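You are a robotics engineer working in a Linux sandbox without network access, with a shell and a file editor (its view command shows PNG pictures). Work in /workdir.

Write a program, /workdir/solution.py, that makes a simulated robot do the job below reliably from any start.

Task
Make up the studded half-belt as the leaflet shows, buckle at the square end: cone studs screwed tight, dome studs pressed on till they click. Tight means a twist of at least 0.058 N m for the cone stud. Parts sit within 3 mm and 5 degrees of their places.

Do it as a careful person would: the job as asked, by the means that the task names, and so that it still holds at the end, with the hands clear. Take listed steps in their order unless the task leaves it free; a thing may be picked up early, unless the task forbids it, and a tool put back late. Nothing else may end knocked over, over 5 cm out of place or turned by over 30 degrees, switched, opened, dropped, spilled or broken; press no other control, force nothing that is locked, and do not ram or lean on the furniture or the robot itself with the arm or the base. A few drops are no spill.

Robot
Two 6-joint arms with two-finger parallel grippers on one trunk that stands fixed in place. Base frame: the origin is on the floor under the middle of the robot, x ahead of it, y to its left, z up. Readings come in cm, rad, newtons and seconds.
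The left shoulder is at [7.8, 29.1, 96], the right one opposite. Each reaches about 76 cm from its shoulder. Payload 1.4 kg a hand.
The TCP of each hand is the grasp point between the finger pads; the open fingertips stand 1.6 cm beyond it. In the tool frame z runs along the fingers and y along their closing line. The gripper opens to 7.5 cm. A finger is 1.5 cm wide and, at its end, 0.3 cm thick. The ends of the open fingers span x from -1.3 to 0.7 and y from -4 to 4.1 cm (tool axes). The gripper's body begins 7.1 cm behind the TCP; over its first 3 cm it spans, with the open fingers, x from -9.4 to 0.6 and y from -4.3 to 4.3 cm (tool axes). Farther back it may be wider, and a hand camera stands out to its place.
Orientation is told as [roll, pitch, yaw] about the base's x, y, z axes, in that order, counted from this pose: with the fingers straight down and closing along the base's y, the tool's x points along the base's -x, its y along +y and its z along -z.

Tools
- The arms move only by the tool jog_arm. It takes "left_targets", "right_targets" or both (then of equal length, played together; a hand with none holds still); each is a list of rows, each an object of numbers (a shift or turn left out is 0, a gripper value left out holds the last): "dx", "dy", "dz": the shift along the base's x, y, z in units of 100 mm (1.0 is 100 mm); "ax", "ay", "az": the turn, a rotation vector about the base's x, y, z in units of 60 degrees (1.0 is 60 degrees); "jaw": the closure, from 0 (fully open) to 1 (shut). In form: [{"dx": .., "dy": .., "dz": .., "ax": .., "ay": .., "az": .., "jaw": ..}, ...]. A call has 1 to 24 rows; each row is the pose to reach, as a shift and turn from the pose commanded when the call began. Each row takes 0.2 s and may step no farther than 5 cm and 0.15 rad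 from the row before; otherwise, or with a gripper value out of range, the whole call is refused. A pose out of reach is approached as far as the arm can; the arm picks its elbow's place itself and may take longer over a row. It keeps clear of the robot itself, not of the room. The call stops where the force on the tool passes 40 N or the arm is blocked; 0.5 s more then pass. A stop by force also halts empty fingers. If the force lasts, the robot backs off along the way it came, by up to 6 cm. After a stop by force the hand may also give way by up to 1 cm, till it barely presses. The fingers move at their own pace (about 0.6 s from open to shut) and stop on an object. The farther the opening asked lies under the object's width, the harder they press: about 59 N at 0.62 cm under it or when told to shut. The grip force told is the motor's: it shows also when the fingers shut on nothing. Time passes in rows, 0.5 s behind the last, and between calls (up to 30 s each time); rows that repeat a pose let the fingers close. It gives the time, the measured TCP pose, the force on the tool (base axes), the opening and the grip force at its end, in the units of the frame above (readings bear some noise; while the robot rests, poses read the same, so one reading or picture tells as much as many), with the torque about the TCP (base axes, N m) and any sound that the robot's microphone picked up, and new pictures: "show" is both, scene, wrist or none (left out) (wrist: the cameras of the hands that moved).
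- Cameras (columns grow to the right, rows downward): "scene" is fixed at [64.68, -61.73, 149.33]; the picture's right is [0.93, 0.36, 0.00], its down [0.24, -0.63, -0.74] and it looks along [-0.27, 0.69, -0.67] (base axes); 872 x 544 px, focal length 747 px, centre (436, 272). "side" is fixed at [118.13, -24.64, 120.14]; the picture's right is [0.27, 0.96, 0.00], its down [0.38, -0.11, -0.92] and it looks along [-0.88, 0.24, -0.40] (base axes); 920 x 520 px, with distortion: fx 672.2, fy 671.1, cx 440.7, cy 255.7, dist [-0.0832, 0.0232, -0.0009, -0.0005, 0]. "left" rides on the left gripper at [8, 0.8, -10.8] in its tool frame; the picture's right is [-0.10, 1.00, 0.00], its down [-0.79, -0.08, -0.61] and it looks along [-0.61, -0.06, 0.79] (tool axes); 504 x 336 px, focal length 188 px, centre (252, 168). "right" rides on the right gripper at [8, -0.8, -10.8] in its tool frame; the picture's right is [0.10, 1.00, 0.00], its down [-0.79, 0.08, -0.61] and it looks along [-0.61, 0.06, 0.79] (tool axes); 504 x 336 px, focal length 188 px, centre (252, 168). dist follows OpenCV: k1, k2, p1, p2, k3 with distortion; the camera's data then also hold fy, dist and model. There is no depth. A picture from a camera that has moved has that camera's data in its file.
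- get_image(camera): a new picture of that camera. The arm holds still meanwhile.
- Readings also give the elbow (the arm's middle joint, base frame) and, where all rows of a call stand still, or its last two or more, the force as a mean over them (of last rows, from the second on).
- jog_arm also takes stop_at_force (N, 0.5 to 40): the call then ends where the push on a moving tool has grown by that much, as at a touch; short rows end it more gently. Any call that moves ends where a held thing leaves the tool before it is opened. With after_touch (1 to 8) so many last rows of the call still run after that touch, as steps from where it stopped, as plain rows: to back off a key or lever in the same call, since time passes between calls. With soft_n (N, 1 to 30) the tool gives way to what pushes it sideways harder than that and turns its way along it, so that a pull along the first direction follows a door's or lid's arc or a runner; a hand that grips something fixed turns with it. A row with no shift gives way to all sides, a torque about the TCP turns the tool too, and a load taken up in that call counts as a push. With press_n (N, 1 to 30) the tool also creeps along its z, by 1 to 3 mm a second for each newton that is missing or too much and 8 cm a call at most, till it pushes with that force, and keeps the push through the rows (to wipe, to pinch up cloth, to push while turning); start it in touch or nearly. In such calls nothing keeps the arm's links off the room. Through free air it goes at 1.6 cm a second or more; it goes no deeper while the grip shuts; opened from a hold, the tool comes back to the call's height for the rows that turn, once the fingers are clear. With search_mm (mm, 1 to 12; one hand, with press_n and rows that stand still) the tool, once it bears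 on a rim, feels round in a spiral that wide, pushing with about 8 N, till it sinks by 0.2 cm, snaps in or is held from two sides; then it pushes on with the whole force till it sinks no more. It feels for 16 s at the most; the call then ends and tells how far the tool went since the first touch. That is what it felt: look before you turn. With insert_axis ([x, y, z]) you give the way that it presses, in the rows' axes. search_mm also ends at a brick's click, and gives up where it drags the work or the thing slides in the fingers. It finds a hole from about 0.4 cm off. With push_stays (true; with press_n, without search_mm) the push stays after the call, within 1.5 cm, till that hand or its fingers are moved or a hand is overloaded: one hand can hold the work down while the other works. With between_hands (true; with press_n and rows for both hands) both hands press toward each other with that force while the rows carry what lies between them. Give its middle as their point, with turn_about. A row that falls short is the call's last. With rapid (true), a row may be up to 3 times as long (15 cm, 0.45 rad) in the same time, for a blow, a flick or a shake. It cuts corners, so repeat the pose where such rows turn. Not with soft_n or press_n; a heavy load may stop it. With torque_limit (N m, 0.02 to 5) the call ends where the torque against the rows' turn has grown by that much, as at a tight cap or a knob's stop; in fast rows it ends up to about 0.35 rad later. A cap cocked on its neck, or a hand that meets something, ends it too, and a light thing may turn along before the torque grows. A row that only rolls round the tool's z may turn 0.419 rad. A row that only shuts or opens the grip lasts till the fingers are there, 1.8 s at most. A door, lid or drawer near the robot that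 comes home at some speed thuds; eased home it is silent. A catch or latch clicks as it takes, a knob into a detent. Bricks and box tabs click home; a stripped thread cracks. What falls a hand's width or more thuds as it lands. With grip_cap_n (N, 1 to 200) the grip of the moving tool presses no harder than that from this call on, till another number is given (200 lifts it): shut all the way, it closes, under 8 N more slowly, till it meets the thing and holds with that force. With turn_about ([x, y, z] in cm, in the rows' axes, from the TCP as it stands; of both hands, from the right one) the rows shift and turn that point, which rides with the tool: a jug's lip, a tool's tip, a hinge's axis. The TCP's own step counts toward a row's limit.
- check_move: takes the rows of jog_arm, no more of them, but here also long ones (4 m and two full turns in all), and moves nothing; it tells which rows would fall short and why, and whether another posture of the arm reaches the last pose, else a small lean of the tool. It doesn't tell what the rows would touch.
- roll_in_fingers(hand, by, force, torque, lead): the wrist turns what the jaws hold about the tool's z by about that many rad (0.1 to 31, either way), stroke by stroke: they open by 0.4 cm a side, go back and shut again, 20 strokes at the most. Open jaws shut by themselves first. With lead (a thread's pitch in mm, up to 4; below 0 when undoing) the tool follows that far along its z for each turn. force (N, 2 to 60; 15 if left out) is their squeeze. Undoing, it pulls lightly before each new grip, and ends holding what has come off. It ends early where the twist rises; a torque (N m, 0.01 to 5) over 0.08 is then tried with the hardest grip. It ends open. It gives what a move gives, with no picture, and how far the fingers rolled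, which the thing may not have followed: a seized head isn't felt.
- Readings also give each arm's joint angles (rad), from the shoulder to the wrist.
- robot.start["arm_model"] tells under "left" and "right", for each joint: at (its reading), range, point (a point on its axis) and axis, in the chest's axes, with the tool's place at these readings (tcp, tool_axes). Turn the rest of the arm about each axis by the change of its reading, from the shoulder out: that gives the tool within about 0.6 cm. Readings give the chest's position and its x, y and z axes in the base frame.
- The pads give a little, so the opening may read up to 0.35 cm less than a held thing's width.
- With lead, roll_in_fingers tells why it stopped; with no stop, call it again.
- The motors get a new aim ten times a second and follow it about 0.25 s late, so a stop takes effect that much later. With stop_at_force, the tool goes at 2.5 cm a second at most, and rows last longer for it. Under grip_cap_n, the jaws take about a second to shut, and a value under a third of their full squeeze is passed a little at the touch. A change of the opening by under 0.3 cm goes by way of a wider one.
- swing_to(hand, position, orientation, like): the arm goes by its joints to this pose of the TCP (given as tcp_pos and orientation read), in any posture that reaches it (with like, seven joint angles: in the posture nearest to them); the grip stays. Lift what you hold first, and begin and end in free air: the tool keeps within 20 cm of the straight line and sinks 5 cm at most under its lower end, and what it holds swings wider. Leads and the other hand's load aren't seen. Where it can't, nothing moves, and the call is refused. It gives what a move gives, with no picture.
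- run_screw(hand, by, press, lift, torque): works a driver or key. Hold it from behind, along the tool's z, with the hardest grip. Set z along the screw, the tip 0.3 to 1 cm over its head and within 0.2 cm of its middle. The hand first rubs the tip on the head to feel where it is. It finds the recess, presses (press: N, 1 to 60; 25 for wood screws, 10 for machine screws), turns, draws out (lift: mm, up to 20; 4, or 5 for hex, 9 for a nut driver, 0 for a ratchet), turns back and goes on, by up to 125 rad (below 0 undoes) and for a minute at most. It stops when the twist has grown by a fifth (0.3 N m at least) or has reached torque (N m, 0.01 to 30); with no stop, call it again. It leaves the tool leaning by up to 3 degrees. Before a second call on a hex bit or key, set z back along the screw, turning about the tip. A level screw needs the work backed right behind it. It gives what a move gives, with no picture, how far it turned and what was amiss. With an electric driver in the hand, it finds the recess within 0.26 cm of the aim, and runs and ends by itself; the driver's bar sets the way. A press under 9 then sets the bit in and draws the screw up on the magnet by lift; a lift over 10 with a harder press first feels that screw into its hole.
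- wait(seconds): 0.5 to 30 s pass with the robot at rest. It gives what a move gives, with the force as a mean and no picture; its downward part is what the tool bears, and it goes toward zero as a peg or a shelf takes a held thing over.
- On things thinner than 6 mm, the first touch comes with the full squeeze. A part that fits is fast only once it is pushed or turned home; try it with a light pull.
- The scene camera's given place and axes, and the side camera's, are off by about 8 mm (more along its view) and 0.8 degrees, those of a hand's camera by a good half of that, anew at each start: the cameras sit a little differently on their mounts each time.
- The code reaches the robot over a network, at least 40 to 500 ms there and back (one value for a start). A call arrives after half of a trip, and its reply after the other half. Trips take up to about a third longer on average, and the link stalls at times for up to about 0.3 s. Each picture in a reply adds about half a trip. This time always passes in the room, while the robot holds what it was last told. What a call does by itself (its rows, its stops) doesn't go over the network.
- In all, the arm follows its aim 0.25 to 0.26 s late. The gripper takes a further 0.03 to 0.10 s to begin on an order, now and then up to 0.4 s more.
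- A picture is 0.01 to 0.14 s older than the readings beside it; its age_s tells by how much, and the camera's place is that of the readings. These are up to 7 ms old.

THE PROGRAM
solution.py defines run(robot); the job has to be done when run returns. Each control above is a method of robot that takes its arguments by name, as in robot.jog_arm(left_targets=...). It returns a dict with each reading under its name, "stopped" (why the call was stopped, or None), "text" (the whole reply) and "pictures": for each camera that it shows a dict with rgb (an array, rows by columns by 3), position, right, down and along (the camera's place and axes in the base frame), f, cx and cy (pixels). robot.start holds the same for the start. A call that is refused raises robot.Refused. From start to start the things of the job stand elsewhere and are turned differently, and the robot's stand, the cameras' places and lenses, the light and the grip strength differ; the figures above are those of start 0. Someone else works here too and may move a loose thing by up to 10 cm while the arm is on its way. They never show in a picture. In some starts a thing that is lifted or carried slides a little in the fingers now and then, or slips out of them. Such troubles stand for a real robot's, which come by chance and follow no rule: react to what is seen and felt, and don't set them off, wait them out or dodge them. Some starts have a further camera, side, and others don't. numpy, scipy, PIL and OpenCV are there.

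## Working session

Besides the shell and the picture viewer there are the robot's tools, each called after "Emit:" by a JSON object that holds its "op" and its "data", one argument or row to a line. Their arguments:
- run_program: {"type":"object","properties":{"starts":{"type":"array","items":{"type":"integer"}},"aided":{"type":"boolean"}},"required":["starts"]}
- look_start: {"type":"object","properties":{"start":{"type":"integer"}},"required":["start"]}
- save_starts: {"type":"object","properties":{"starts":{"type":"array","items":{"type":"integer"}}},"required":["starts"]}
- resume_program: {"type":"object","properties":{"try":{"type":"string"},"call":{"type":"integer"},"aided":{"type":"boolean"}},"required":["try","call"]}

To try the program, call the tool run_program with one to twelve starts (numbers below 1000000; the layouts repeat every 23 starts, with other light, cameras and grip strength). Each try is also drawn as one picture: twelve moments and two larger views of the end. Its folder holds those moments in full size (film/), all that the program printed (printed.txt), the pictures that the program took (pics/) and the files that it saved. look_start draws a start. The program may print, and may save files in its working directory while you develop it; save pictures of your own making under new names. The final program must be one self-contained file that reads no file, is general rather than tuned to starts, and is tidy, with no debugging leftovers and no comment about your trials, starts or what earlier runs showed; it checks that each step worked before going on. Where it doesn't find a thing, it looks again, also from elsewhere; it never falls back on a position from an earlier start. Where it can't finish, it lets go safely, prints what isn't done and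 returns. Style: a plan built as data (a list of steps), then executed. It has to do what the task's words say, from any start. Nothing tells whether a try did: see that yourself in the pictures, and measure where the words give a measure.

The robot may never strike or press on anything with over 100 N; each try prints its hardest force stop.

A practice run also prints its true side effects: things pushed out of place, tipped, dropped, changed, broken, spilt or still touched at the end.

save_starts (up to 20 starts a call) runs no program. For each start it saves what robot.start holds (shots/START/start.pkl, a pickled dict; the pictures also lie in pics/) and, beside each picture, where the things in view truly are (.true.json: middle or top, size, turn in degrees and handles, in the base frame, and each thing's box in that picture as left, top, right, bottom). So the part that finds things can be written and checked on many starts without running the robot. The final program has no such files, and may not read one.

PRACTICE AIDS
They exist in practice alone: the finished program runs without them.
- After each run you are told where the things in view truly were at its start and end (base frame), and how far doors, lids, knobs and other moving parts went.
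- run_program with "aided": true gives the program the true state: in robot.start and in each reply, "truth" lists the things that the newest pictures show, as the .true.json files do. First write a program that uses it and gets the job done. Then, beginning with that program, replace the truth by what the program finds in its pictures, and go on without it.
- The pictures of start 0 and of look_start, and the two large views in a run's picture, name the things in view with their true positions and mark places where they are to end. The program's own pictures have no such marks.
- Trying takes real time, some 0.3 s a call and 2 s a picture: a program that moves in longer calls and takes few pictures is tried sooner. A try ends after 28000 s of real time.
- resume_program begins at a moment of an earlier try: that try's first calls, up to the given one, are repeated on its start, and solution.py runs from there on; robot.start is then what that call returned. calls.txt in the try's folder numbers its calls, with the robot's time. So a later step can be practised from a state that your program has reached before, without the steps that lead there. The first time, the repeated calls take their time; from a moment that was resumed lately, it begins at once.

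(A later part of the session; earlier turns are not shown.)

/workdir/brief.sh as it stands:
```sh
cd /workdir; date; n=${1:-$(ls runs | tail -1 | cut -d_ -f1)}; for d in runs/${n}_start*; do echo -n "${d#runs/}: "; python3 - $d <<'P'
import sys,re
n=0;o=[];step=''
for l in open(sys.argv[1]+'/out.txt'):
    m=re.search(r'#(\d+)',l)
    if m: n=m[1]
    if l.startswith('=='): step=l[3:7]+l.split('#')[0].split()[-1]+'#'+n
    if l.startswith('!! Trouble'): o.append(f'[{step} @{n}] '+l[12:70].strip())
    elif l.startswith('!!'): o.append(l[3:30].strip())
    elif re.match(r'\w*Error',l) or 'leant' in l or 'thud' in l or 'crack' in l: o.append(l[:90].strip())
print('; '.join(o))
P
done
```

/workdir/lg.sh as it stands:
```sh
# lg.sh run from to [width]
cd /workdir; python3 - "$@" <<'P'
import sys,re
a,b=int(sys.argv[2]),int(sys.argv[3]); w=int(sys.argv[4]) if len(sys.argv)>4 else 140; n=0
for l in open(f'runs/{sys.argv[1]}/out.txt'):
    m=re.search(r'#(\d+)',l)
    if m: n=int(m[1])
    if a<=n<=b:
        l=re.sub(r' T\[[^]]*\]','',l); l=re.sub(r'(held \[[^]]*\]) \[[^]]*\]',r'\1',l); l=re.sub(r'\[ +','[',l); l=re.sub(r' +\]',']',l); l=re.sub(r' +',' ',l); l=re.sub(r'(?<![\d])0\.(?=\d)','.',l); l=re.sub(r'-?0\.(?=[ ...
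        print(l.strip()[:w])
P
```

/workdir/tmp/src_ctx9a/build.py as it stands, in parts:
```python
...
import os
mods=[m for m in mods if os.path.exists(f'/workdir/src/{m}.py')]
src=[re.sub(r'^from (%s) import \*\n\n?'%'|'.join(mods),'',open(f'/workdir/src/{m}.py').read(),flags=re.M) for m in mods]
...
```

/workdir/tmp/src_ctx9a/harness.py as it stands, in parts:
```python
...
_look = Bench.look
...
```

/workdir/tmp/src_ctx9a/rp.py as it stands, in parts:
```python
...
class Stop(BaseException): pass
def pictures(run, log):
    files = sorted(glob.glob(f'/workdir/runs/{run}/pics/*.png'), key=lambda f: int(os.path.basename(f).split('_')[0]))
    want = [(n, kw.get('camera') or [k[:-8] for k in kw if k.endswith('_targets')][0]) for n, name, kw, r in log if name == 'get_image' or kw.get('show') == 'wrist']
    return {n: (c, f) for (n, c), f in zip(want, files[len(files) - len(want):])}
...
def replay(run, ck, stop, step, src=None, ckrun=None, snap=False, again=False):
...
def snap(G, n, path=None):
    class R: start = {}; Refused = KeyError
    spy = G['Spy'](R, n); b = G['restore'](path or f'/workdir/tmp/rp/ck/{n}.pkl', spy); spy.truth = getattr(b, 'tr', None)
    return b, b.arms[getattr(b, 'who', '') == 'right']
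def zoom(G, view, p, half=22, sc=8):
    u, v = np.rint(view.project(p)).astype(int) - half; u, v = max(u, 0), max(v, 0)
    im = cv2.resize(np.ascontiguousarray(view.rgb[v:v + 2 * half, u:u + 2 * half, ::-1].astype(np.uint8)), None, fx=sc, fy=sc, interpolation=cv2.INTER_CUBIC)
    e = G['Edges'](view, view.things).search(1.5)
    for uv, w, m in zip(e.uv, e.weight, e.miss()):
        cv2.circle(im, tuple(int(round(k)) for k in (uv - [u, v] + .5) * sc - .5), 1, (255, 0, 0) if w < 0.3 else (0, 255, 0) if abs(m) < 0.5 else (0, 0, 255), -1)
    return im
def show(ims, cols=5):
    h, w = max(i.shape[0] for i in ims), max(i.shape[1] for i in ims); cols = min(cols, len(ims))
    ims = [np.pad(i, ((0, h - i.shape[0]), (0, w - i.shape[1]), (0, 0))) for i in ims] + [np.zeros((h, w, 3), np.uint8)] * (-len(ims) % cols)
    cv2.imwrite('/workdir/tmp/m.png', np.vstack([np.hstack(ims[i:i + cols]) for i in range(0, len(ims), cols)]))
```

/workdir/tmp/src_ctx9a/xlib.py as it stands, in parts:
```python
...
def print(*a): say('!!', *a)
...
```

Emit:
{"op": "run_program", "data": {
  "starts": [232,234,239,240,241,245,252,231,236,251,242,250],
  "aided": true
}}

```text
start 232: the program ran to its end; ended at 1334 s after 545 calls; force stops 0; side effects: none; picture: runs/051_start232/film.png
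truly, at the start (base frame, cm): buckle tab middle [31.3, 5.2, 75.5], turned -34.0 degrees; ring tab middle [59.4, -22.2, 75.5], turned 130.0 degrees; filler strip middle [69.6, -2.5, 75.5], turned -38.0 degrees; face strap middle [55.2, 12.7, 75.4], turned -45.0 degrees; rosette washer middle [44.6, -4.2, 75.3], turned -44.0 degrees; rosette washer middle [48.7, -8.1, 75.3], turned -44.0 degrees; cone stud middle [38.8, -11.1, 75.0], turned -4.0 degrees; cone stud middle [37.3, -4.1, 75.0], turned -139.0 degrees; cone stud middle [52.1, -18.3, 75.0], turned -64.0 degrees; cone stud middle [51.9, -25.9, 75.0], turned -160.0 degrees; dome stud middle [42.5, -8.8, 74.6], turned -50.0 degrees; dome stud middle [44.7, -12.9, 74.6], turned 115.0 degrees; dome stud middle [50.0, -14.9, 74.6], turned -77.0 degrees; strap rest middle [31.4, 5.2, 74.6], turned -34.0 degrees; brown box lid flap middle [21.8, 27.0, 74.1], turned to 0.0 degrees (shut 90.0, open 0.0); washer rest middle [46.7, -6.1, 74.6], turned -44.0 degrees
truly, at the end (base frame, cm): buckle tab middle [45.2, 6.6, 75.1], turned -44.0 degrees; ring tab middle [60.4, -8.4, 75.1], turned 136.0 degrees; filler strip middle [53.1, -1.1, 75.1], turned -44.0 degrees; face strap middle [53.0, -1.2, 75.6], turned -44.0 degrees; rosette washer middle [44.9, 6.7, 75.9], turned 138.0 degrees; rosette washer middle [61.0, -9.0, 75.9], turned -76.0 degrees; cone stud middle [58.0, -6.1, 76.8], turned -16.0 degrees; cone stud middle [48.0, 3.7, 76.8], turned -137.0 degrees; cone stud middle [61.0, -9.0, 77.1], turned -74.0 degrees; cone stud middle [45.0, 6.7, 77.1], turned -130.0 degrees; dome stud middle [53.0, -1.2, 76.4], turned -48.0 degrees; dome stud middle [50.6, 1.2, 76.4], turned 115.0 degrees; dome stud middle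 [55.4, -3.5, 76.4], turned -62.0 degrees; brown box left lid wing middle [23.4, 40.0, 74.1], turned to 0.0 degrees (shut 90.0, open 0.0); brown box left back ear middle [17.6, 47.2, 74.1], turned to 0.0 degrees (shut 90.0, open 0.0); brown box lid middle [15.9, 32.9, 74.1], turned to 0.0 degrees (shut 90.0, open 0.0)
truly, parts that move: brown box lid flap turns from 90 (shut) to 0 (open) degrees: 0 at the start, 0 to 0 on the way, 0 at the end; brown box left lid wing turns from 90 (shut) to 0 (open) degrees: 0 at the start, 0 to 0 on the way, 0 at the end; brown box left back ear turns from 90 (shut) to 0 (open) degrees: 0 at the start, 0 to 0 on the way, 0 at the end; brown box lid turns from 90 (shut) to 0 (open) degrees: 0 at the start, 0 to 0 on the way, 0 at the end

start 234: the program ran to its end; ended at 1278 s after 506 calls; force stops 0; side effects: none; picture: runs/051_start234/film.png
truly, at the start (base frame, cm): buckle tab middle [27.6, 15.6, 75.5], turned -35.0 degrees; ring tab middle [51.6, -14.1, 75.5], turned 134.0 degrees; filler strip middle [70.5, 6.7, 75.5], turned -15.0 degrees; face strap middle [55.4, 22.2, 75.4], turned -44.0 degrees; rosette washer middle [41.6, 5.3, 75.3], turned -45.0 degrees; rosette washer middle [45.6, 1.3, 75.3], turned -45.0 degrees; cone stud middle [30.8, 6.4, 75.0], turned -51.0 degrees; cone stud middle [34.3, 1.1, 75.0], turned 77.0 degrees; cone stud middle [52.3, -6.6, 75.0], turned -70.0 degrees; cone stud middle [38.8, 2.6, 75.0], turned -58.0 degrees; dome stud middle [35.9, 4.8, 74.6], turned 60.0 degrees; dome stud middle [39.6, -1.9, 74.6], turned -10.0 degrees; dome stud middle [50.0, -2.6, 74.6], turned 18.0 degrees; strap rest middle [27.8, 15.5, 74.6], turned -35.0 degrees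; washer rest middle [43.6, 3.3, 74.6], turned -45.0 degrees; brown box lid flap middle [18.3, 37.6, 74.1], turned to 0.0 degrees (shut 90.0, open 0.0)
truly, at the end (base frame, cm): buckle tab middle [41.3, 17.3, 75.1], turned -46.0 degrees; ring tab middle [56.0, 1.8, 75.1], turned 134.0 degrees; filler strip middle [48.9, 9.3, 75.1], turned -46.0 degrees; face strap middle [48.8, 9.4, 75.6], turned -46.0 degrees; rosette washer middle [41.2, 17.5, 75.9], turned -12.0 degrees; rosette washer middle [56.6, 1.2, 75.9], turned 174.0 degrees; cone stud middle [44.1, 14.4, 76.8], turned -37.0 degrees; cone stud middle [41.2, 17.5, 77.1], turned 84.0 degrees; cone stud middle [56.6, 1.2, 77.1], turned -85.0 degrees; cone stud middle [53.7, 4.3, 76.8], turned -68.0 degrees; dome stud middle [48.9, 9.3, 76.4], turned 73.0 degrees; dome stud middle [46.5, 11.8, 76.4], turned 18.0 degrees; dome stud middle [51.2, 6.9, 76.4], turned 32.0 degrees; brown box lid flap middle [18.3, 37.6, 74.1], turned to 0.0 degrees (shut 90.0, open 0.0); brown box left lid wing middle [19.8, 50.6, 74.1], turned to 0.0 degrees (shut 90.0, open 0.0); brown box lid middle [12.3, 43.5, 74.1], turned to 0.0 degrees (shut 90.0, open 0.0)
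truly, parts that move: brown box lid flap turns from 90 (shut) to 0 (open) degrees: 0 at the start, 0 to 0 on the way, 0 at the end; brown box left lid wing turns from 90 (shut) to 0 (open) degrees: 0 at the start, 0 to 0 on the way, 0 at the end; brown box lid turns from 90 (shut) to 0 (open) degrees: 0 at the start, 0 to 0 on the way, 0 at the end

start 239: the program ran to its end; ended at 1396 s after 577 calls; force stops 0; side effects: none; picture: runs/051_start239/film.png
truly, at the start (base frame, cm): buckle tab middle [28.2, 4.1, 75.5], turned -38.0 degrees; ring tab middle [53.8, -21.8, 75.5], turned 133.0 degrees; filler strip middle [65.1, 0.6, 75.5], turned -41.0 degrees; face strap middle [50.6, 15.6, 75.4], turned -39.0 degrees; rosette washer middle [45.3, -5.7, 75.3], turned -45.0 degrees; rosette washer middle [49.3, -9.7, 75.3], turned -45.0 degrees; cone stud middle [35.8, -0.2, 75.0], turned 135.0 degrees; cone stud middle [40.9, -9.7, 75.0], turned -85.0 degrees; cone stud middle [33.7, -6.7, 75.0], turned -26.0 degrees; cone stud middle [46.1, -17.7, 75.0], turned 77.0 degrees; dome stud middle [39.1, 1.0, 74.6], turned 128.0 degrees; dome stud middle [39.2, -4.2, 74.6], turned -34.0 degrees; dome stud middle [40.4, -15.0, 74.6], turned -67.0 degrees; strap rest middle [28.3, 4.0, 74.6], turned -38.0 degrees; washer rest middle [47.3, -7.7, 74.6], turned -45.0 degrees; strap rest middle [50.6, 15.6, 74.6], turned -39.0 degrees
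truly, at the end (base frame, cm): buckle tab middle [45.9, 7.0, 75.1], turned -44.0 degrees; ring tab middle [61.3, -7.8, 75.1], turned 136.0 degrees; filler strip middle [53.8, -0.6, 75.1], turned -44.0 degrees; face strap middle [53.8, -0.5, 75.6], turned -44.0 degrees; rosette washer middle [45.7, 7.3, 75.9], turned 151.0 degrees; rosette washer middle [61.9, -8.3, 75.9], turned -167.0 degrees; cone stud middle [48.8, 4.3, 76.8], turned 138.0 degrees; cone stud middle [58.8, -5.4, 76.8], turned -106.0 degrees; cone stud middle [45.8, 7.2, 77.1], turned -27.0 degrees; cone stud middle [61.9, -8.4, 77.1], turned 71.0 degrees; dome stud middle [53.8, -0.6, 76.4], turned 114.0 degrees; dome stud middle [56.3, -2.9, 76.4], turned -34.0 degrees; dome stud middle [51.4, 1.8, 76.4], turned -50.0 degrees; brown box left lid wing middle [23.4, 40.0, 74.1], turned to 0.0 degrees (shut 90.0, open 0.0); brown box left back ear middle [17.6, 47.2, 74.1], turned to 0.0 degrees (shut 90.0, open 0.0); brown box lid middle [15.9, 32.9, 74.1], turned to 0.0 degrees (shut 90.0, open 0.0)
truly, parts that move: brown box left lid wing turns from 90 (shut) to 0 (open) degrees: 0 at the start, 0 to 0 on the way, 0 at the end; brown box left back ear turns from 90 (shut) to 0 (open) degrees: 0 at the start, 0 to 0 on the way, 0 at the end; brown box lid turns from 90 (shut) to 0 (open) degrees: 0 at the start, 0 to 0 on the way, 0 at the end; brown box lid flap turns from 90 (shut) to 0 (open) degrees: 0 at the start, 0 to 0 on the way, 0 at the end

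start 240: the program ran to its end; ended at 1507 s after 664 calls; force stops 0; side effects: none; picture: runs/051_start240/film.png
truly, at the start (base frame, cm): buckle tab middle [21.8, 8.8, 75.5], turned -51.0 degrees; ring tab middle [50.2, -13.8, 75.5], turned 145.0 degrees; filler strip middle [65.5, 1.8, 75.5], turned -68.0 degrees; face strap middle [47.9, 20.3, 75.4], turned -37.0 degrees; rosette washer middle [38.1, 1.8, 75.3], turned -45.0 degrees; rosette washer middle [42.1, -2.2, 75.3], turned -45.0 degrees; cone stud middle [33.8, 5.0, 75.0], turned 158.0 degrees; cone stud middle [41.2, -7.7, 75.0], turned -65.0 degrees; cone stud middle [39.4, -12.5, 75.0], turned 46.0 degrees; cone stud middle [34.3, -8.9, 75.0], turned -144.0 degrees; dome stud middle [29.4, -4.0, 74.6], turned 105.0 degrees; dome stud middle [35.4, -5.4, 74.6], turned -43.0 degrees; dome stud middle [46.3, -4.9, 74.6], turned 80.0 degrees; washer rest middle [40.1, -0.2, 74.6], turned -45.0 degrees; strap rest middle [47.9, 20.3, 74.6], turned -37.0 degrees; strap rest middle [50.1, -13.7, 74.6], turned -35.0 degrees
truly, at the end (base frame, cm): buckle tab middle [40.2, 13.4, 75.1], turned -45.0 degrees; ring tab middle [55.5, -1.6, 75.1], turned 136.0 degrees; filler strip middle [48.1, 5.7, 75.1], turned -45.0 degrees; face strap middle [48.1, 5.7, 75.6], turned -44.0 degrees; rosette washer middle [40.1, 13.6, 75.9], turned -25.0 degrees; rosette washer middle [56.1, -2.1, 75.9], turned 152.0 degrees; cone stud middle [43.1, 10.6, 76.8], turned 154.0 degrees; cone stud middle [56.1, -2.2, 77.1], turned -78.0 degrees; cone stud middle [53.1, 0.8, 76.8], turned 35.0 degrees; cone stud middle [40.1, 13.6, 77.1], turned -147.0 degrees; dome stud middle [45.7,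 8.1, 76.4], turned 151.0 degrees; dome stud middle [48.1, 5.7, 76.4], turned -28.0 degrees; dome stud middle [50.5, 3.3, 76.4], turned 96.0 degrees; brown box left lid wing middle [16.3, 47.1, 74.1], turned to 0.0 degrees (shut 90.0, open 0.0); brown box lid flap middle [14.7, 34.1, 74.1], turned to 0.0 degrees (shut 90.0, open 0.0); brown box lid middle [8.8, 40.0, 74.1], turned to 0.0 degrees (shut 90.0, open 0.0)
truly, parts that move: brown box left lid wing turns from 90 (shut) to 0 (open) degrees: 0 at the start, 0 to 0 on the way, 0 at the end; brown box lid flap turns from 90 (shut) to 0 (open) degrees: 0 at the start, 0 to 0 on the way, 0 at the end; brown box lid turns from 90 (shut) to 0 (open) degrees: 0 at the start, 0 to 0 on the way, 0 at the end

start 241: the program ran to its end; ended at 1717 s after 682 calls; force stops 0; side effects: none; picture: runs/051_start241/film.png
truly, at the start (base frame, cm): buckle tab middle [28.1, 13.7, 75.5], turned -63.0 degrees; ring tab middle [56.1, -15.8, 75.5], turned 136.0 degrees; filler strip middle [66.6, 6.5, 75.5], turned -53.0 degrees; face strap middle [50.8, 23.4, 75.4], turned -42.0 degrees; rosette washer middle [45.4, 1.5, 75.3], turned -42.0 degrees; rosette washer middle [49.6, -2.2, 75.3], turned -42.0 degrees; cone stud middle [34.3, 2.0, 75.0], turned 112.0 degrees; cone stud middle [38.5, -3.1, 75.0], turned -84.0 degrees; cone stud middle [44.2, -11.8, 75.0], turned -113.0 degrees; cone stud middle [41.2, -8.2, 75.0], turned -11.0 degrees; dome stud middle [35.7, 8.0, 74.6], turned -61.0 degrees; dome stud middle [41.0, 0.5, 74.6], turned -36.0 degrees; dome stud middle [43.6, -3.8, 74.6], turned -39.0 degrees; strap rest middle [28.1, 13.6, 74.6], turned -63.0 degrees; brown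 box lid flap middle [21.8, 34.1, 74.1], turned to 0.0 degrees (shut 90.0, open 0.0); strap rest middle [50.8, 23.4, 74.6], turned -42.0 degrees
truly, at the end (base frame, cm): buckle tab middle [43.6, 15.7, 75.1], turned -46.0 degrees; ring tab middle [58.3, 0.0, 75.1], turned 133.0 degrees; filler strip middle [51.1, 7.7, 75.1], turned -47.0 degrees; face strap middle [51.1, 7.6, 75.6], turned -47.0 degrees; rosette washer middle [58.8, -0.5, 76.2], turned 102.0 degrees; rosette washer middle [58.8, -0.5, 75.9], turned 12.0 degrees; cone stud middle [46.4, 12.8, 76.8], turned 110.0 degrees; cone stud middle [43.5, 15.8, 76.9], turned -140.0 degrees; cone stud middle [58.8, -0.5, 77.3], turned -33.0 degrees; cone stud middle [56.0, 2.6, 76.8], turned -23.0 degrees; dome stud middle [35.7, 8.0, 74.6], turned -61.0 degrees; dome stud middle [41.0, 0.5, 74.6], turned -36.0 degrees; dome stud middle [43.6, -3.8, 74.6], turned -39.0 degrees; brown box left lid wing middle [23.4, 47.1, 74.1], turned to 0.0 degrees (shut 90.0, open 0.0); brown box lid flap middle [21.8, 34.1, 74.1], turned to 0.0 degrees (shut 90.0, open 0.0); brown box lid middle [15.9, 40.0, 74.1], turned to 0.0 degrees (shut 90.0, open 0.0)
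truly, parts that move: brown box lid flap turns from 90 (shut) to 0 (open) degrees: 0 at the start, 0 to 0 on the way, 0 at the end; brown box left lid wing turns from 90 (shut) to 0 (open) degrees: 0 at the start, 0 to 0 on the way, 0 at the end; brown box lid turns from 90 (shut) to 0 (open) degrees: 0 at the start, 0 to 0 on the way, 0 at the end

start 245: the program ran to its end; ended at 1461 s after 596 calls; force stops 0; side effects: none; picture: runs/051_start245/film.png
truly, at the start (base frame, cm): buckle tab middle [27.7, 13.9, 75.5], turned -78.0 degrees; ring tab middle [55.4, -15.8, 75.5], turned 135.0 degrees; filler strip middle [71.9, 3.7, 75.5], turned -37.0 degrees; face strap middle [50.8, 24.1, 75.4], turned -45.0 degrees; rosette washer middle [46.5, 0.4, 75.3], turned -49.0 degrees; rosette washer middle [50.2, -3.8, 75.3], turned -49.0 degrees; cone stud middle [35.9, 1.0, 75.0], turned 110.0 degrees; cone stud middle [39.1, -4.0, 75.0], turned -50.0 degrees; cone stud middle [45.8, -8.7, 75.0], turned -92.0 degrees; cone stud middle [60.6, -13.2, 75.0], turned 35.0 degrees; dome stud middle [39.9, 4.2, 74.6], turned -36.0 degrees; dome stud middle [42.8, -5.6, 74.6], turned -76.0 degrees; dome stud middle [50.0, -9.6, 74.6], turned 141.0 degrees; washer rest middle [48.3, -1.7, 74.6], turned -49.0 degrees; strap rest middle [27.7, 13.7, 74.6], turned -78.0 degrees; strap rest middle [55.3, -15.7, 74.6], turned -45.0 degrees
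truly, at the end (base frame, cm): buckle tab middle [46.0, 14.0, 75.1], turned -44.0 degrees; ring tab middle [61.5, -0.9, 75.1], turned 136.0 degrees; filler strip middle [53.9, 6.3, 75.1], turned -44.0 degrees; face strap middle [54.0, 6.3, 75.6], turned -44.0 degrees; rosette washer middle [45.8, 14.1, 75.9], turned 23.0 degrees; rosette washer middle [62.0, -1.4, 75.9], turned 177.0 degrees; cone stud middle [48.9, 11.2, 76.8], turned 111.0 degrees; cone stud middle [45.8, 14.1, 77.1], turned -53.0 degrees; cone stud middle [59.0, 1.5, 76.8], turned -93.0 degrees; cone stud middle [62.0, -1.4, 77.1], turned 39.0 degrees; dome stud middle [53.9, 6.3, 76.4], turned -35.0 degrees; dome stud middle [51.5, 8.7, 76.4], turned -58.0 degrees; dome stud middle [56.4, 4.0, 76.4], turned 179.0 degrees; brown box lid flap middle [21.8, 34.1, 74.1], turned to 0.0 degrees (shut 90.0, open 0.0); brown box left lid wing middle [23.3, 47.1, 74.1], turned to 0.0 degrees (shut 90.0, open 0.0); brown box lid middle [15.9, 40.0, 74.1], turned to 0.0 degrees (shut 90.0, open 0.0)
truly, parts that move: brown box lid flap turns from 90 (shut) to 0 (open) degrees: 0 at the start, 0 to 0 on the way, 0 at the end; brown box left lid wing turns from 90 (shut) to 0 (open) degrees: 0 at the start, 0 to 0 on the way, 0 at the end; brown box lid turns from 90 (shut) to 0 (open) degrees: 0 at the start, 0 to 0 on the way, 0 at the end

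start 252: the program ran to its end; ended at 1523 s after 614 calls; force stops 0; side effects: none; picture: runs/051_start252/film.png
truly, at the start (base frame, cm): buckle tab middle [30.9, 19.6, 75.5], turned -36.0 degrees; ring tab middle [55.8, -9.3, 75.5], turned 100.0 degrees; filler strip middle [72.0, 9.2, 75.5], turned -40.0 degrees; face strap middle [55.2, 24.7, 75.4], turned -47.0 degrees; rosette washer middle [43.3, 9.3, 75.3], turned -43.0 degrees; rosette washer middle [47.4, 5.5, 75.3], turned -43.0 degrees; cone stud middle [30.8, 9.8, 75.0], turned -27.0 degrees; cone stud middle [33.0, 6.7, 75.0], turned -117.0 degrees; cone stud middle [48.8, -3.7, 75.0], turned -179.0 degrees; cone stud middle [42.0, -0.5, 75.0], turned 140.0 degrees; dome stud middle [35.7, 11.9, 74.6], turned -12.0 degrees; dome stud middle [39.7, 14.2, 74.6], turned -35.0 degrees; dome stud middle [40.7, 3.4, 74.6], turned 57.0 degrees; strap rest middle [31.0, 19.5, 74.6], turned -36.0 degrees; brown box lid flap middle [21.8, 41.2, 74.1], turned to 0.0 degrees (shut 90.0, open 0.0); washer rest middle [45.4, 7.4, 74.6], turned -43.0 degrees
truly, at the end (base frame, cm): buckle tab middle [46.2, 20.5, 75.1], turned -53.0 degrees; ring tab middle [59.3, 3.5, 75.1], turned 128.0 degrees; filler strip middle [52.9, 11.8, 75.1], turned -52.0 degrees; face strap middle [52.9, 11.7, 75.6], turned -52.0 degrees; rosette washer middle [46.0, 20.5, 75.9], turned -1.0 degrees; rosette washer middle [59.7, 2.8, 75.9], turned 142.0 degrees; cone stud middle [46.1, 20.6, 77.1], turned -25.0 degrees; cone stud middle [48.6, 17.2, 76.8], turned -109.0 degrees; cone stud middle [59.7, 2.8, 77.1], turned -171.0 degrees; cone stud middle [57.2, 6.1, 76.8], turned 138.0 degrees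; dome stud middle [50.8, 14.4, 76.4], turned -5.0 degrees; dome stud middle [52.9, 11.7, 76.4], turned -43.0 degrees; dome stud middle [55.0, 9.0, 76.4], turned 64.0 degrees; brown box lid flap middle [21.8, 41.2, 74.1], turned to 0.0 degrees (shut 90.0, open 0.0); brown box lid middle [15.9, 47.1, 74.1], turned to 0.0 degrees (shut 90.0, open 0.0); brown box left lid wing middle [23.3, 54.2, 74.1], turned to 0.0 degrees (shut 90.0, open 0.0)
truly, parts that move: brown box lid flap turns from 90 (shut) to 0 (open) degrees: 0 at the start, 0 to 0 on the way, 0 at the end; brown box lid turns from 90 (shut) to 0 (open) degrees: 0 at the start, 0 to 0 on the way, 0 at the end; brown box left lid wing turns from 90 (shut) to 0 (open) degrees: 0 at the start, 0 to 0 on the way, 0 at the end

start 231: the program ran to its end; ended at 1546 s after 571 calls; force stops 1, the hardest at 40 N; side effects: none; picture: runs/051_start231/film.png
truly, at the start (base frame, cm): buckle tab middle [37.5, -5.1, 75.5], turned -38.0 degrees; ring tab middle [61.8, -25.7, 75.5], turned 142.0 degrees; filler strip middle [72.0, -3.5, 75.5], turned -46.0 degrees; face strap middle [56.8, 10.6, 75.4], turned -50.0 degrees; rosette washer middle [48.7, -9.4, 75.3], turned -41.0 degrees; rosette washer middle [52.9, -13.1, 75.3], turned -41.0 degrees; cone stud middle [38.3, -14.6, 75.0], turned -115.0 degrees; cone stud middle [50.9, -19.7, 75.0], turned -10.0 degrees; cone stud middle [41.2, -16.3, 75.0], turned -32.0 degrees; cone stud middle [49.8, -24.5, 75.0], turned -126.0 degrees; dome stud middle [43.1, -0.7, 74.6], turned 170.0 degrees; dome stud middle [46.8, -16.5, 74.6], turned -19.0 degrees; dome stud middle [55.9, -18.7, 74.6], turned 132.0 degrees; strap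 rest middle [37.6, -5.2, 74.6], turned -38.0 degrees; brown box lid flap middle [25.3, 23.5, 74.1], turned to 0.0 degrees (shut 90.0, open 0.0); brown box right lid wing middle [12.3, 21.9, 74.1], turned to 0.0 degrees (shut 90.0, open 0.0)
truly, at the end (base frame, cm): buckle tab middle [50.6, 7.4, 75.1], turned -57.0 degrees; ring tab middle [62.4, -10.5, 75.1], turned 123.0 degrees; filler strip middle [56.7, -1.8, 75.1], turned -57.0 degrees; face strap middle [56.6, -1.8, 75.6], turned -57.0 degrees; rosette washer middle [50.5, 7.6, 75.9], turned -41.0 degrees; rosette washer middle [62.8, -11.2, 75.9], turned 34.0 degrees; cone stud middle [38.0, -14.7, 75.0], turned -116.0 degrees; cone stud middle [62.7, -11.2, 77.1], turned -32.0 degrees; cone stud middle [52.8, 4.1, 77.1], turned -9.0 degrees; cone stud middle [60.5, -7.7, 76.8], turned -149.0 degrees; dome stud middle [43.1, -0.7, 74.6], turned 170.0 degrees; dome stud middle [46.8, -16.5, 74.6], turned -19.0 degrees; dome stud middle [55.9, -18.7, 74.6], turned 132.0 degrees; brown box left lid wing middle [26.9, 36.5, 74.1], turned to 0.0 degrees (shut 90.0, open 0.0); brown box left back ear middle [21.1, 43.6, 74.1], turned to 0.0 degrees (shut 90.0, open 0.0); brown box lid middle [19.4, 29.4, 74.1], turned to 0.0 degrees (shut 90.0, open 0.0)
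truly, parts that move: brown box lid flap turns from 90 (shut) to 0 (open) degrees: 0 at the start, 0 to 0 on the way, 0 at the end; brown box right lid wing turns from 90 (shut) to 0 (open) degrees: 0 at the start, 0 to 0 on the way, 0 at the end; brown box left lid wing turns from 90 (shut) to 0 (open) degrees: 0 at the start, 0 to 0 on the way, 0 at the end; brown box left back ear turns from 90 (shut) to 0 (open) degrees: 0 at the start, 0 to 0 on the way, 0 at the end; brown box lid turns from 90 (shut) to 0 (open) degrees: 0 at the start, 0 to 0 on the way, 0 at the end

start 236: the program ran to its end; ended at 1488 s after 557 calls; force stops 0; side effects: none; picture: runs/051_start236/film.png
truly, at the start (base frame, cm): buckle tab middle [28.5, 9.5, 75.5], turned -25.0 degrees; ring tab middle [56.5, -16.8, 75.5], turned 140.0 degrees; filler strip middle [72.7, 0.8, 75.5], turned -57.0 degrees; face strap middle [52.7, 20.7, 75.4], turned -45.0 degrees; rosette washer middle [48.1, -0.9, 75.3], turned -47.0 degrees; rosette washer middle [52.0, -5.0, 75.3], turned -47.0 degrees; cone stud middle [36.1, 3.5, 75.0], turned -51.0 degrees; cone stud middle [41.5, 2.0, 75.0], turned -37.0 degrees; cone stud middle [38.3, -4.7, 75.0], turned 61.0 degrees; cone stud middle [46.2, -12.5, 75.0], turned 15.0 degrees; dome stud middle [44.8, 3.3, 74.6], turned 152.0 degrees; dome stud middle [43.9, -4.1, 74.6], turned -51.0 degrees; dome stud middle [41.6, -8.3, 74.6], turned -50.0 degrees; strap rest middle [28.6, 9.4, 74.6], turned -25.0 degrees; strap rest middle [52.7, 20.7, 74.6], turned -45.0 degrees; backing strap middle [52.7, 6.0, 75.6], turned -45.0 degrees
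truly, at the end (base frame, cm): buckle tab middle [44.3, 14.7, 75.1], turned -44.0 degrees; ring tab middle [59.7, -0.3, 75.1], turned 136.0 degrees; filler strip middle [52.1, 7.0, 75.1], turned -44.0 degrees; face strap middle [52.2, 7.0, 75.6], turned -44.0 degrees; rosette washer middle [44.1, 14.9, 75.9], turned 37.0 degrees; rosette washer middle [60.2, -0.8, 75.9], turned -143.0 degrees; cone stud middle [47.2, 11.9, 76.8], turned -66.0 degrees; cone stud middle [57.2, 2.2, 76.8], turned -49.0 degrees; cone stud middle [44.2, 14.9, 77.1], turned 81.0 degrees; cone stud middle [60.2, -0.8, 77.1], turned 0.0 degrees; dome stud middle [54.6, 4.7, 76.4], turned 153.0 degrees; dome stud middle [52.2, 7.0, 76.4], turned -36.0 degrees; dome stud middle [49.7, 9.4, 76.4], turned -35.0 degrees; brown box lid flap middle [21.8, 34.1, 74.1], turned to 0.0 degrees (shut 90.0, open 0.0); brown box left lid wing middle [23.4, 47.1, 74.1], turned to 0.0 degrees (shut 90.0, open 0.0); brown box lid middle [15.9, 40.0, 74.1], turned to 0.0 degrees (shut 90.0, open 0.0)
truly, parts that move: brown box lid flap turns from 90 (shut) to 0 (open) degrees: 0 at the start, 0 to 0 on the way, 0 at the end; brown box left lid wing turns from 90 (shut) to 0 (open) degrees: 0 at the start, 0 to 0 on the way, 0 at the end; brown box lid turns from 90 (shut) to 0 (open) degrees: 0 at the start, 0 to 0 on the way, 0 at the end

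start 251: the program ran to its end; ended at 1638 s after 593 calls; force stops 0; side effects: none; picture: runs/051_start251/film.png
truly, at the start (base frame, cm): buckle tab middle [34.2, 8.5, 75.5], turned -42.0 degrees; ring tab middle [60.0, -20.1, 75.5], turned 132.0 degrees; filler strip middle [70.6, 3.2, 75.5], turned -44.0 degrees; face strap middle [58.9, 20.8, 75.4], turned -38.0 degrees; rosette washer middle [48.2, -1.4, 75.3], turned -40.0 degrees; rosette washer middle [52.4, -5.1, 75.3], turned -40.0 degrees; cone stud middle [42.6, 2.8, 75.0], turned 166.0 degrees; cone stud middle [40.4, -7.1, 75.0], turned 2.0 degrees; cone stud middle [46.9, -12.7, 75.0], turned -49.0 degrees; cone stud middle [51.9, -14.8, 75.0], turned 164.0 degrees; dome stud middle [39.1, -0.9, 74.6], turned 60.0 degrees; dome stud middle [45.6, -8.4, 74.6], turned 83.0 degrees; dome stud middle [58.2, -10.9, 74.6], turned 135.0 degrees; strap rest middle [34.3, 8.4, 74.6], turned -42.0 degrees; brown box lid flap middle [25.3, 30.5, 74.1], turned to 0.0 degrees (shut 90.0, open 0.0); brown box right lid wing middle [12.3, 29.0, 74.1], turned to 0.0 degrees (shut 90.0, open 0.0)
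truly, at the end (base frame, cm): buckle tab middle [48.7, 10.2, 75.1], turned -40.0 degrees; ring tab middle [65.1, -3.5, 75.1], turned 140.0 degrees; filler strip middle [57.1, 3.2, 75.1], turned -40.0 degrees; face strap middle [57.1, 3.2, 75.6], turned -40.0 degrees; rosette washer middle [48.5, 10.3, 75.9], turned 167.0 degrees; rosette washer middle [65.7, -4.0, 75.9], turned -175.0 degrees; cone stud middle [51.8, 7.6, 76.8], turned 165.0 degrees; cone stud middle [48.5, 10.3, 77.1], turned 5.0 degrees; cone stud middle [62.5, -1.4, 76.8], turned -43.0 degrees; cone stud middle [65.7, -4.1, 77.1], turned 158.0 degrees; dome stud middle [54.5, 5.3, 76.4], turned 80.0 degrees; dome stud middle [57.1, 3.1, 76.4], turned 102.0 degrees; dome stud middle [59.7, 1.0, 76.4], turned 155.0 degrees; brown box left lid wing middle [26.9, 43.5, 74.1], turned to 0.0 degrees (shut 90.0, open 0.0); brown box lid middle [19.4, 36.4, 74.1], turned to 0.0 degrees (shut 90.0, open 0.0); brown box lid flap middle [25.3, 30.5, 74.1], turned to 0.0 degrees (shut 90.0, open 0.0)
truly, parts that move: brown box lid flap turns from 90 (shut) to 0 (open) degrees: 0 at the start, 0 to 0 on the way, 0 at the end; brown box right lid wing turns from 90 (shut) to 0 (open) degrees: 0 at the start, 0 to 0 on the way, 0 at the end; brown box left lid wing turns from 90 (shut) to 0 (open) degrees: 0 at the start, 0 to 0 on the way, 0 at the end; brown box lid turns from 90 (shut) to 0 (open) degrees: 0 at the start, 0 to 0 on the way, 0 at the end

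start 242: the program ran to its end; ended at 1281 s after 498 calls; force stops 0; side effects: none; picture: runs/051_start242/film.png
truly, at the start (base frame, cm): buckle tab middle [40.4, 16.0, 75.5], turned -96.0 degrees; ring tab middle [39.8, -22.5, 75.5], turned 81.0 degrees; filler strip middle [62.7, -12.8, 75.5], turned -101.0 degrees; face strap middle [61.6, 13.0, 75.4], turned -90.0 degrees; rosette washer middle [43.2, -0.7, 75.3], turned -90.0 degrees; rosette washer middle [43.2, -6.3, 75.3], turned -90.0 degrees; cone stud middle [34.8, 2.0, 75.0], turned -144.0 degrees; cone stud middle [38.3, -10.7, 75.0], turned -121.0 degrees; cone stud middle [35.1, -3.1, 75.0], turned 25.0 degrees; cone stud middle [32.8, -17.2, 75.0], turned -2.0 degrees; dome stud middle [39.5, 5.3, 74.6], turned 173.0 degrees; dome stud middle [38.5, -2.0, 74.6], turned -106.0 degrees; dome stud middle [39.4, -5.7, 74.6], turned -100.0 degrees; strap rest middle [40.4, 15.8, 74.6], turned -96.0 degrees; washer rest middle [43.2, -3.5, 74.6], turned -90.0 degrees; strap rest middle [39.8, -22.4, 74.6], turned -99.0 degrees
truly, at the end (base frame, cm): buckle tab middle [51.4, 7.9, 75.1], turned -88.0 degrees; ring tab middle [52.0, -13.4, 75.1], turned 92.0 degrees; filler strip middle [51.8, -3.1, 75.1], turned -88.0 degrees; face strap middle [51.7, -3.0, 75.6], turned -89.0 degrees; rosette washer middle [51.4, 8.1, 75.9], turned -157.0 degrees; rosette washer middle [52.0, -14.3, 75.9], turned -99.0 degrees; cone stud middle [51.5, 3.9, 76.8], turned -142.0 degrees; cone stud middle [52.0, -14.3, 77.1], turned -150.0 degrees; cone stud middle [51.9, -10.1, 76.8], turned -16.0 degrees; cone stud middle [51.4, 8.1, 77.1], turned 14.0 degrees; dome stud middle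 [51.6, 0.3, 76.4], turned 158.0 degrees; dome stud middle [51.7, -3.1, 76.4], turned -119.0 degrees; dome stud middle [51.8, -6.5, 76.4], turned -99.0 degrees; brown box right lid wing middle [39.2, 46.8, 74.1], turned to 0.0 degrees (shut 90.0, open 0.0); brown box right back ear middle [38.2, 55.9, 74.1], turned to 0.0 degrees (shut 90.0, open 0.0); brown box lid flap middle [49.5, 38.7, 74.1], turned to 0.0 degrees (shut 90.0, open 0.0)
truly, parts that move: brown box right lid wing turns from 90 (shut) to 0 (open) degrees: 0 at the start, 0 to 0 on the way, 0 at the end; brown box right back ear turns from 90 (shut) to 0 (open) degrees: 0 at the start, 0 to 0 on the way, 0 at the end; brown box lid flap turns from 90 (shut) to 0 (open) degrees: 0 at the start, 0 to 0 on the way, 0 at the end

start 250: the program ran to its end; ended at 1249 s after 516 calls; force stops 0; side effects: none; picture: runs/051_start250/film.png
truly, at the start (base frame, cm): buckle tab middle [29.1, 3.2, 75.5], turned -15.0 degrees; ring tab middle [54.6, -25.2, 75.5], turned 145.0 degrees; filler strip middle [71.7, 1.7, 75.5], turned -37.0 degrees; face strap middle [55.7, 16.4, 75.4], turned -61.0 degrees; rosette washer middle [45.6, -6.4, 75.3], turned -51.0 degrees; rosette washer middle [49.2, -10.8, 75.3], turned -51.0 degrees; cone stud middle [37.9, -6.6, 75.0], turned -20.0 degrees; cone stud middle [34.6, -9.4, 75.0], turned -60.0 degrees; cone stud middle [44.0, -17.9, 75.0], turned 16.0 degrees; cone stud middle [47.2, -20.5, 75.0], turned -3.0 degrees; dome stud middle [36.4, -2.7, 74.6], turned 18.0 degrees; dome stud middle [39.9, -11.8, 74.6], turned -39.0 degrees; dome stud middle [52.1, -14.9, 74.6], turned 79.0 degrees; strap rest middle [29.2, 3.2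, 74.6], turned -15.0 degrees; washer rest middle [47.4, -8.6, 74.6], turned -51.0 degrees; brown box lid flap middle [21.8, 27.0, 74.1], turned to 0.0 degrees (shut 90.0, open 0.0)
truly, at the end (base frame, cm): buckle tab middle [45.4, 6.9, 75.1], turned -46.0 degrees; ring tab middle [60.3, -8.6, 75.1], turned 134.0 degrees; filler strip middle [53.1, -1.0, 75.1], turned -46.0 degrees; face strap middle [53.0, -1.1, 75.6], turned -46.0 degrees; rosette washer middle [45.2, 7.1, 75.9], turned 66.0 degrees; rosette washer middle [60.8, -9.1, 75.9], turned -99.0 degrees; cone stud middle [48.2, 4.0, 76.8], turned -21.0 degrees; cone stud middle [45.3, 7.0, 77.1], turned -70.0 degrees; cone stud middle [57.9, -6.1, 76.8], turned 4.0 degrees; cone stud middle [60.8, -9.1, 77.1], turned -14.0 degrees; dome stud middle [53.0, -1.0, 76.4], turned 32.0 degrees; dome stud middle [50.7, 1.4, 76.4], turned -24.0 degrees; dome stud middle [55.4, -3.5, 76.4], turned 93.0 degrees; brown box left lid wing middle [23.4, 40.0, 74.1], turned to 0.0 degrees (shut 90.0, open 0.0); brown box left back ear middle [17.6, 47.2, 74.1], turned to 0.0 degrees (shut 90.0, open 0.0); brown box lid middle [15.9, 32.9, 74.1], turned to 0.0 degrees (shut 90.0, open 0.0)
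truly, parts that move: brown box lid flap turns from 90 (shut) to 0 (open) degrees: 0 at the start, 0 to 0 on the way, 0 at the end; brown box left lid wing turns from 90 (shut) to 0 (open) degrees: 0 at the start, 0 to 0 on the way, 0 at the end; brown box lid turns from 90 (shut) to 0 (open) degrees: 0 at the start, 0 to 0 on the way, 0 at the end; brown box left back ear turns from 90 (shut) to 0 (open) degrees: 0 at the start, 0 to 0 on the way, 0 at the end
```

```bash
sh /workdir/brief.sh
```

```text
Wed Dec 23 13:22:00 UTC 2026
051_start231: [fill0.0#30 @32] stopped in row 7 (left hand): the force on the tool passed; [cone-7.0#439 @444] the cone stud is not where it should be; [cone-7.0#446 @485] the backing strap is not where it should be; [cone-7.0#496 @508] the backing strap is not where it should be; [cone-7.0#516 @528] the backing strap is not where it should be; [cone-7.0#536 @544] the hand's camera does not show what it should; [cone-7.0#554 @563] the hand's camera does not show what it should; Not done: cone stud, cone s
051_start232: The half-belt is made up.
051_start234: [face0.0#77 @84] the face strap slipped out of the fingers; The half-belt is made up.
051_start236: The half-belt is made up.
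051_start239: The half-belt is made up.
051_start240: [fill0.0#31 @41] the fingers did not get to the filler strip; [cone11.2#199 @243] something holds the hand off its way; [cone7.0#327 @378] something holds the hand off its way; [dome-3.4#621 @633] the fingers did not get to the dome stud; The half-belt is made up.
051_start241: [rose11.2#108 @130] the rosette washer is not where it should be; [rose11.2#132 @139] the rosette washer is not where it should be; [rose11.2#143 @150] the fingers did not close on the rosette washer; [cone11.2#200 @260] stopped in row 12 (right hand): the held thing left the to; [cone11.2#264 @276] stopped in row 12 (right hand): the held thing left the to; [cone11.2#280 @298] stopped in row 11 (left hand): the held thing left the too; [cone11.2#302 @328] the cone stud does not sit in its place; [cone-11.2#520 @642] the cone stud does not get tight; [cone-11.2#647 @649] the cone stud is not where it should be; [cone-11.2#651 @658] no hand can take the cone stud to its place; [cone-11.2#660 @662] the cone stud is not where it should be; [cone-11.2#664 @671] no hand can take the cone stud to its place; [cone-11.2#673 @677] the cone stud is not where it should be; [cone-11.2#679 @681] the cone stud is not where it should be; Not done: cone stud, dome s
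051_start242: The half-belt is made up.
051_start245: [cone7.0#235 @236] the cone stud is not where it should be; [cone7.0#240 @286] the cone stud would not go over its posts; The half-belt is made up.
051_start250: The half-belt is made up.
051_start251: The half-belt is made up.
051_start252: The half-belt is made up.
```

```bash
cd /workdir; sh lg.sh 051_start241 92 200 150 | grep -v "^#.* M\.[89][0-9]$" | head -70
```

```text
seat face strap .92 [0 0 0] .0 strap [.17 -.07 0] -.07 [[-.05 .02 .04] foot 1.4 tilt 0 yaw -45.0]
== rosette washer -11.2 #92 t=170.3 real=218
take Grip left cost .1 pitch 10 roll 0 at [0 0 .29] from [-2.36 -8.31 1.17] to [-11.03 -.06 2.88] spare 3.9 7.9
got #97 F[-3.7 2. -.1] w2.46 g26.3
#98 l [.04 .05 .03] .2 M.81 held [-.08 -.01 -.07] m=.78 [[-.12 -.02 .02] foot 4.1 tilt 1 yaw -12.0]
#100 l [-.03 -.01 .02] .2 M.80 held [0 0 0] m=.83 [[-.13 -.01 -.02] foot 3.2 tilt 1 yaw -12.0]
#105 l [.02 -.06 0] .2 M.82 held [0 0 0] m=.60 [[-.09 .03 .01] foot 2.2 tilt 1 yaw -12.0]
sunk .57 ahead .02 [0 -.02 .51] [0 -.02 .51] #105 F[2.2 -.5 3.4] w2.46 g26.1
seat rosette washer .84 [0 0 .06] .0 strap [.16 0 0] -.0 [[-.09 .01 -.04] foot 1.7 tilt 0 yaw -12.0]
== rosette washer 11.2 #108 t=194.1 real=264
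take Grip left cost 1.6 pitch 42 roll 0 at [0 0 .29] from [3.2 -8.02 1.17] to [11.36 0 2.88] spare 11.4 2.3
#111 l [.02 -.02 -.02] .1 M.78
got #113 F[1. -.7 -2.6] w2.46 g21.7
#114 l [.06 -.03 -.01] .1 M.85 held [0 0 0] m=.66 [[-.25 -.15 .15] foot 4.1 tilt 1 yaw -27.0]
#116 l [-.09 .02 -.17] .1 M.80 held [0 0 0] m=.74 [[-.26 -.08 .13] foot 2.9 tilt 1 yaw -26.0]
#118 l [.06 .07 .15] .1 M.81 held [0 0 0] m=.58 [[-.2 -.09 .12] foot 3.6 tilt 1 yaw -26.0]
#120 l [0 -.05 .03] .0 M.81 held [0 0 0] m=.58 [[-.22 -.14 .14] foot 3.4 tilt 1 yaw -26.0]
#126 l [.01 .03 .01] .1 M.84 held [0 0 0] m=.41 [[-.26 -.09 .05] foot 2.2 tilt 1 yaw -26.0]
sunk .7 ahead .12 [.16 .03 .38] [.16 .03 .38] #126 F[-2.2 2.5 2.4] w2.46 g20.9
seat rosette washer .41 [0 0 0] .0 strap [.22 0 0] .07 [[-.07 .01 .03] foot 1.7 tilt 0 yaw -26.0]
#129 l [-.02 -.04 .07] .2 M.75
examined [np.float64(.4), np.float64(.33)] [11.35 -.07 1.86] .0 [[.01 .09 -.11] foot 1.7 tilt 0 yaw -26.0]
!! Trouble: the rosette washer is not where it should be
== rosette washer 11.2 #132 t=None real=357
examined [np.float64(.85)] [-11.14 -.06 2.07] .0 [[.08 0 -.31] foot 1.7 tilt 0 yaw -12.0]
take Grip right cost 3.2 pitch 38 roll 0 at [0 0 .29] from [-11.14 -.06 2.07] to [11.34 -.06 2.88] spare 5.4 2.4
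!! Trouble: the rosette washer is not where it should be
== rosette washer 11.2 #143 t=None real=400
examined [np.float64(.87)] [-11.09 0 2.02] .0 [[.03 .09 -.27] foot 1.7 tilt 0 yaw -12.0]
take Grip right cost 4.0 pitch 38 roll 0 at [0 0 .29] from [-11.09 0 2.02] to [11.35 -.03 2.88] spare 3.4 1.9
!! Trouble: the fingers did not close on the rosette washer
== rosette washer 11.2 #156 t=None real=459
examined [np.float64(.81)] [-11.21 .12 1.97] .0 [[.08 .04 -.21] foot 1.7 tilt 0 yaw -12.0]
take Grip right cost 4.2 pitch 38 roll 0 at [0 0 .29] from [-11.21 .12 1.97] to [11.29 .05 2.88] spare 2.2 2.0
got #165 F[1. 0 -1.7] w2.28 g25.4
#166 r [-.07 -.03 .02] .3 M.81 held [0 0 0] m=.81 [[.14 .45 -.14] foot 3.8 tilt 1 yaw -97.0]
#169 r [-.01 -.04 -.02] .1 M.79 held [0 0 0] m=.73 [[.14 .42 -.18] foot 3.0 tilt 1 yaw -97.0]
#171 r [-.03 .03 .03] .1 M.78 held [0 0 0] m=.79 [[.16 .41 -.17] foot 2.9 tilt 0 yaw -98.0]
#175 r [-.03 .06 .1] .2 M.79 held [-.02 0 .05] m=.83 [[.07 .4 -.19] foot 2.8 tilt 2 yaw -98.0]
sunk -.14 ahead .64 [.16 .46 1.22] [.16 .46 1.22] #175 F[-9.2 -5.1 6.2] w2.28 g24.9
#177 r [-.04 -.06 -.09] .3 M.80 held [0 0 0] m=.93 [[.05 .16 -.1] foot 3.9 tilt 0 yaw -98.0]
#179 r [.07 -.02 .03] .1 M.79 held [0 0 0] m=.96 [[0 .17 -.05] foot 3.2 tilt 0 yaw -97.0]
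#181 r [.01 .03 .01] .1 M.79 held [0 0 0] m=.91 [[.01 .1 -.07] foot 3.1 tilt 0 yaw -98.0]
#185 r [.07 .02 .04] .1 M.78 held [0 0 0] m=.89 [[-.05 .16 -.03] foot 2.8 tilt 1 yaw -97.0]
sunk -.08 ahead .61 [.13 .41 1.16] [.13 .41 1.16] #185 F[-2.6 -2.2 5.1] w2.28 g25.6
#187 r [-.06 -.01 -.06] .2 M.79 held [0 0 0] m=.93 [[-.02 .01 -.01] foot 3.9 tilt 0 yaw -97.0]
#189 r [0 -.02 -.04] .0 M.77 held [0 0 0] m=.93 [[-.1 -.03 .04] foot 3.1 tilt 0 yaw -98.0]
#197 r [-.08 .05 .17] .1 M.81 held [0 0 0] m=.72 [[-.12 -.01 .03] foot 2.0 tilt 0 yaw -98.0]
sunk .79 ahead .43 [-.03 -.02 .29] [-.03 -.02 .29] #197 F[-1.8 -.5 8.3] w2.28 g25.0
#200 r [0 -.07 -.32] .2 M.77
seat rosette washer .91 [-.01 .01 .29] .0 strap [.09 .3 0] -.1 [[-.07 .01 .04] foot 2.0 tilt 0 yaw -98.0]
== cone stud 11.2 #200 t=397.9 real=626
take Grip right cost 1.3 pitch 38 roll 0 at [0 0 .75] from [6.23 -18.53 0] to [11.29 .28 3.17] spare 8.3 2.1
```

```bash
cd /workdir/src; export OPENBLAS_NUM_THREADS=1; ls ../runs/051_start241/v | sed -n '38,52p' | tr '\n' ' '; cat > /workdir/tmp/a1.py <<'E'
import sys; sys.path.insert(0,'/workdir/src')
from rp import *
G,b=replay('051_start241',108,131,5,snap=True)
globals().update({k:v for k,v in G.items() if not k.startswith('__') and k not in('print','show','pictures')})
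ims=[]
for n in (126,128,129,130):
    try: b,arm=snap(G,n)
    except Exception as e: print(n,e); continue
    view=_look(b,arm); th=min([t for t in b.things if t.kind=='rosette washer'],key=lambda t:-t.p[0])
    ims.append(zoom(G,view,th.p,30,5))
show(ims)
E
python /workdir/tmp/a1.py 2>&1 | tail
```

```text
111l.jpg 114l.jpg 116l.jpg 118l.jpg 120l.jpg 126l.jpg 128l.jpg 129l.jpg 130l.jpg 133l.jpg 134l.jpg 137r.jpg 139r.jpg 144l.jpg 145l.jpg Trouble the rosette washer is not where it should be
```

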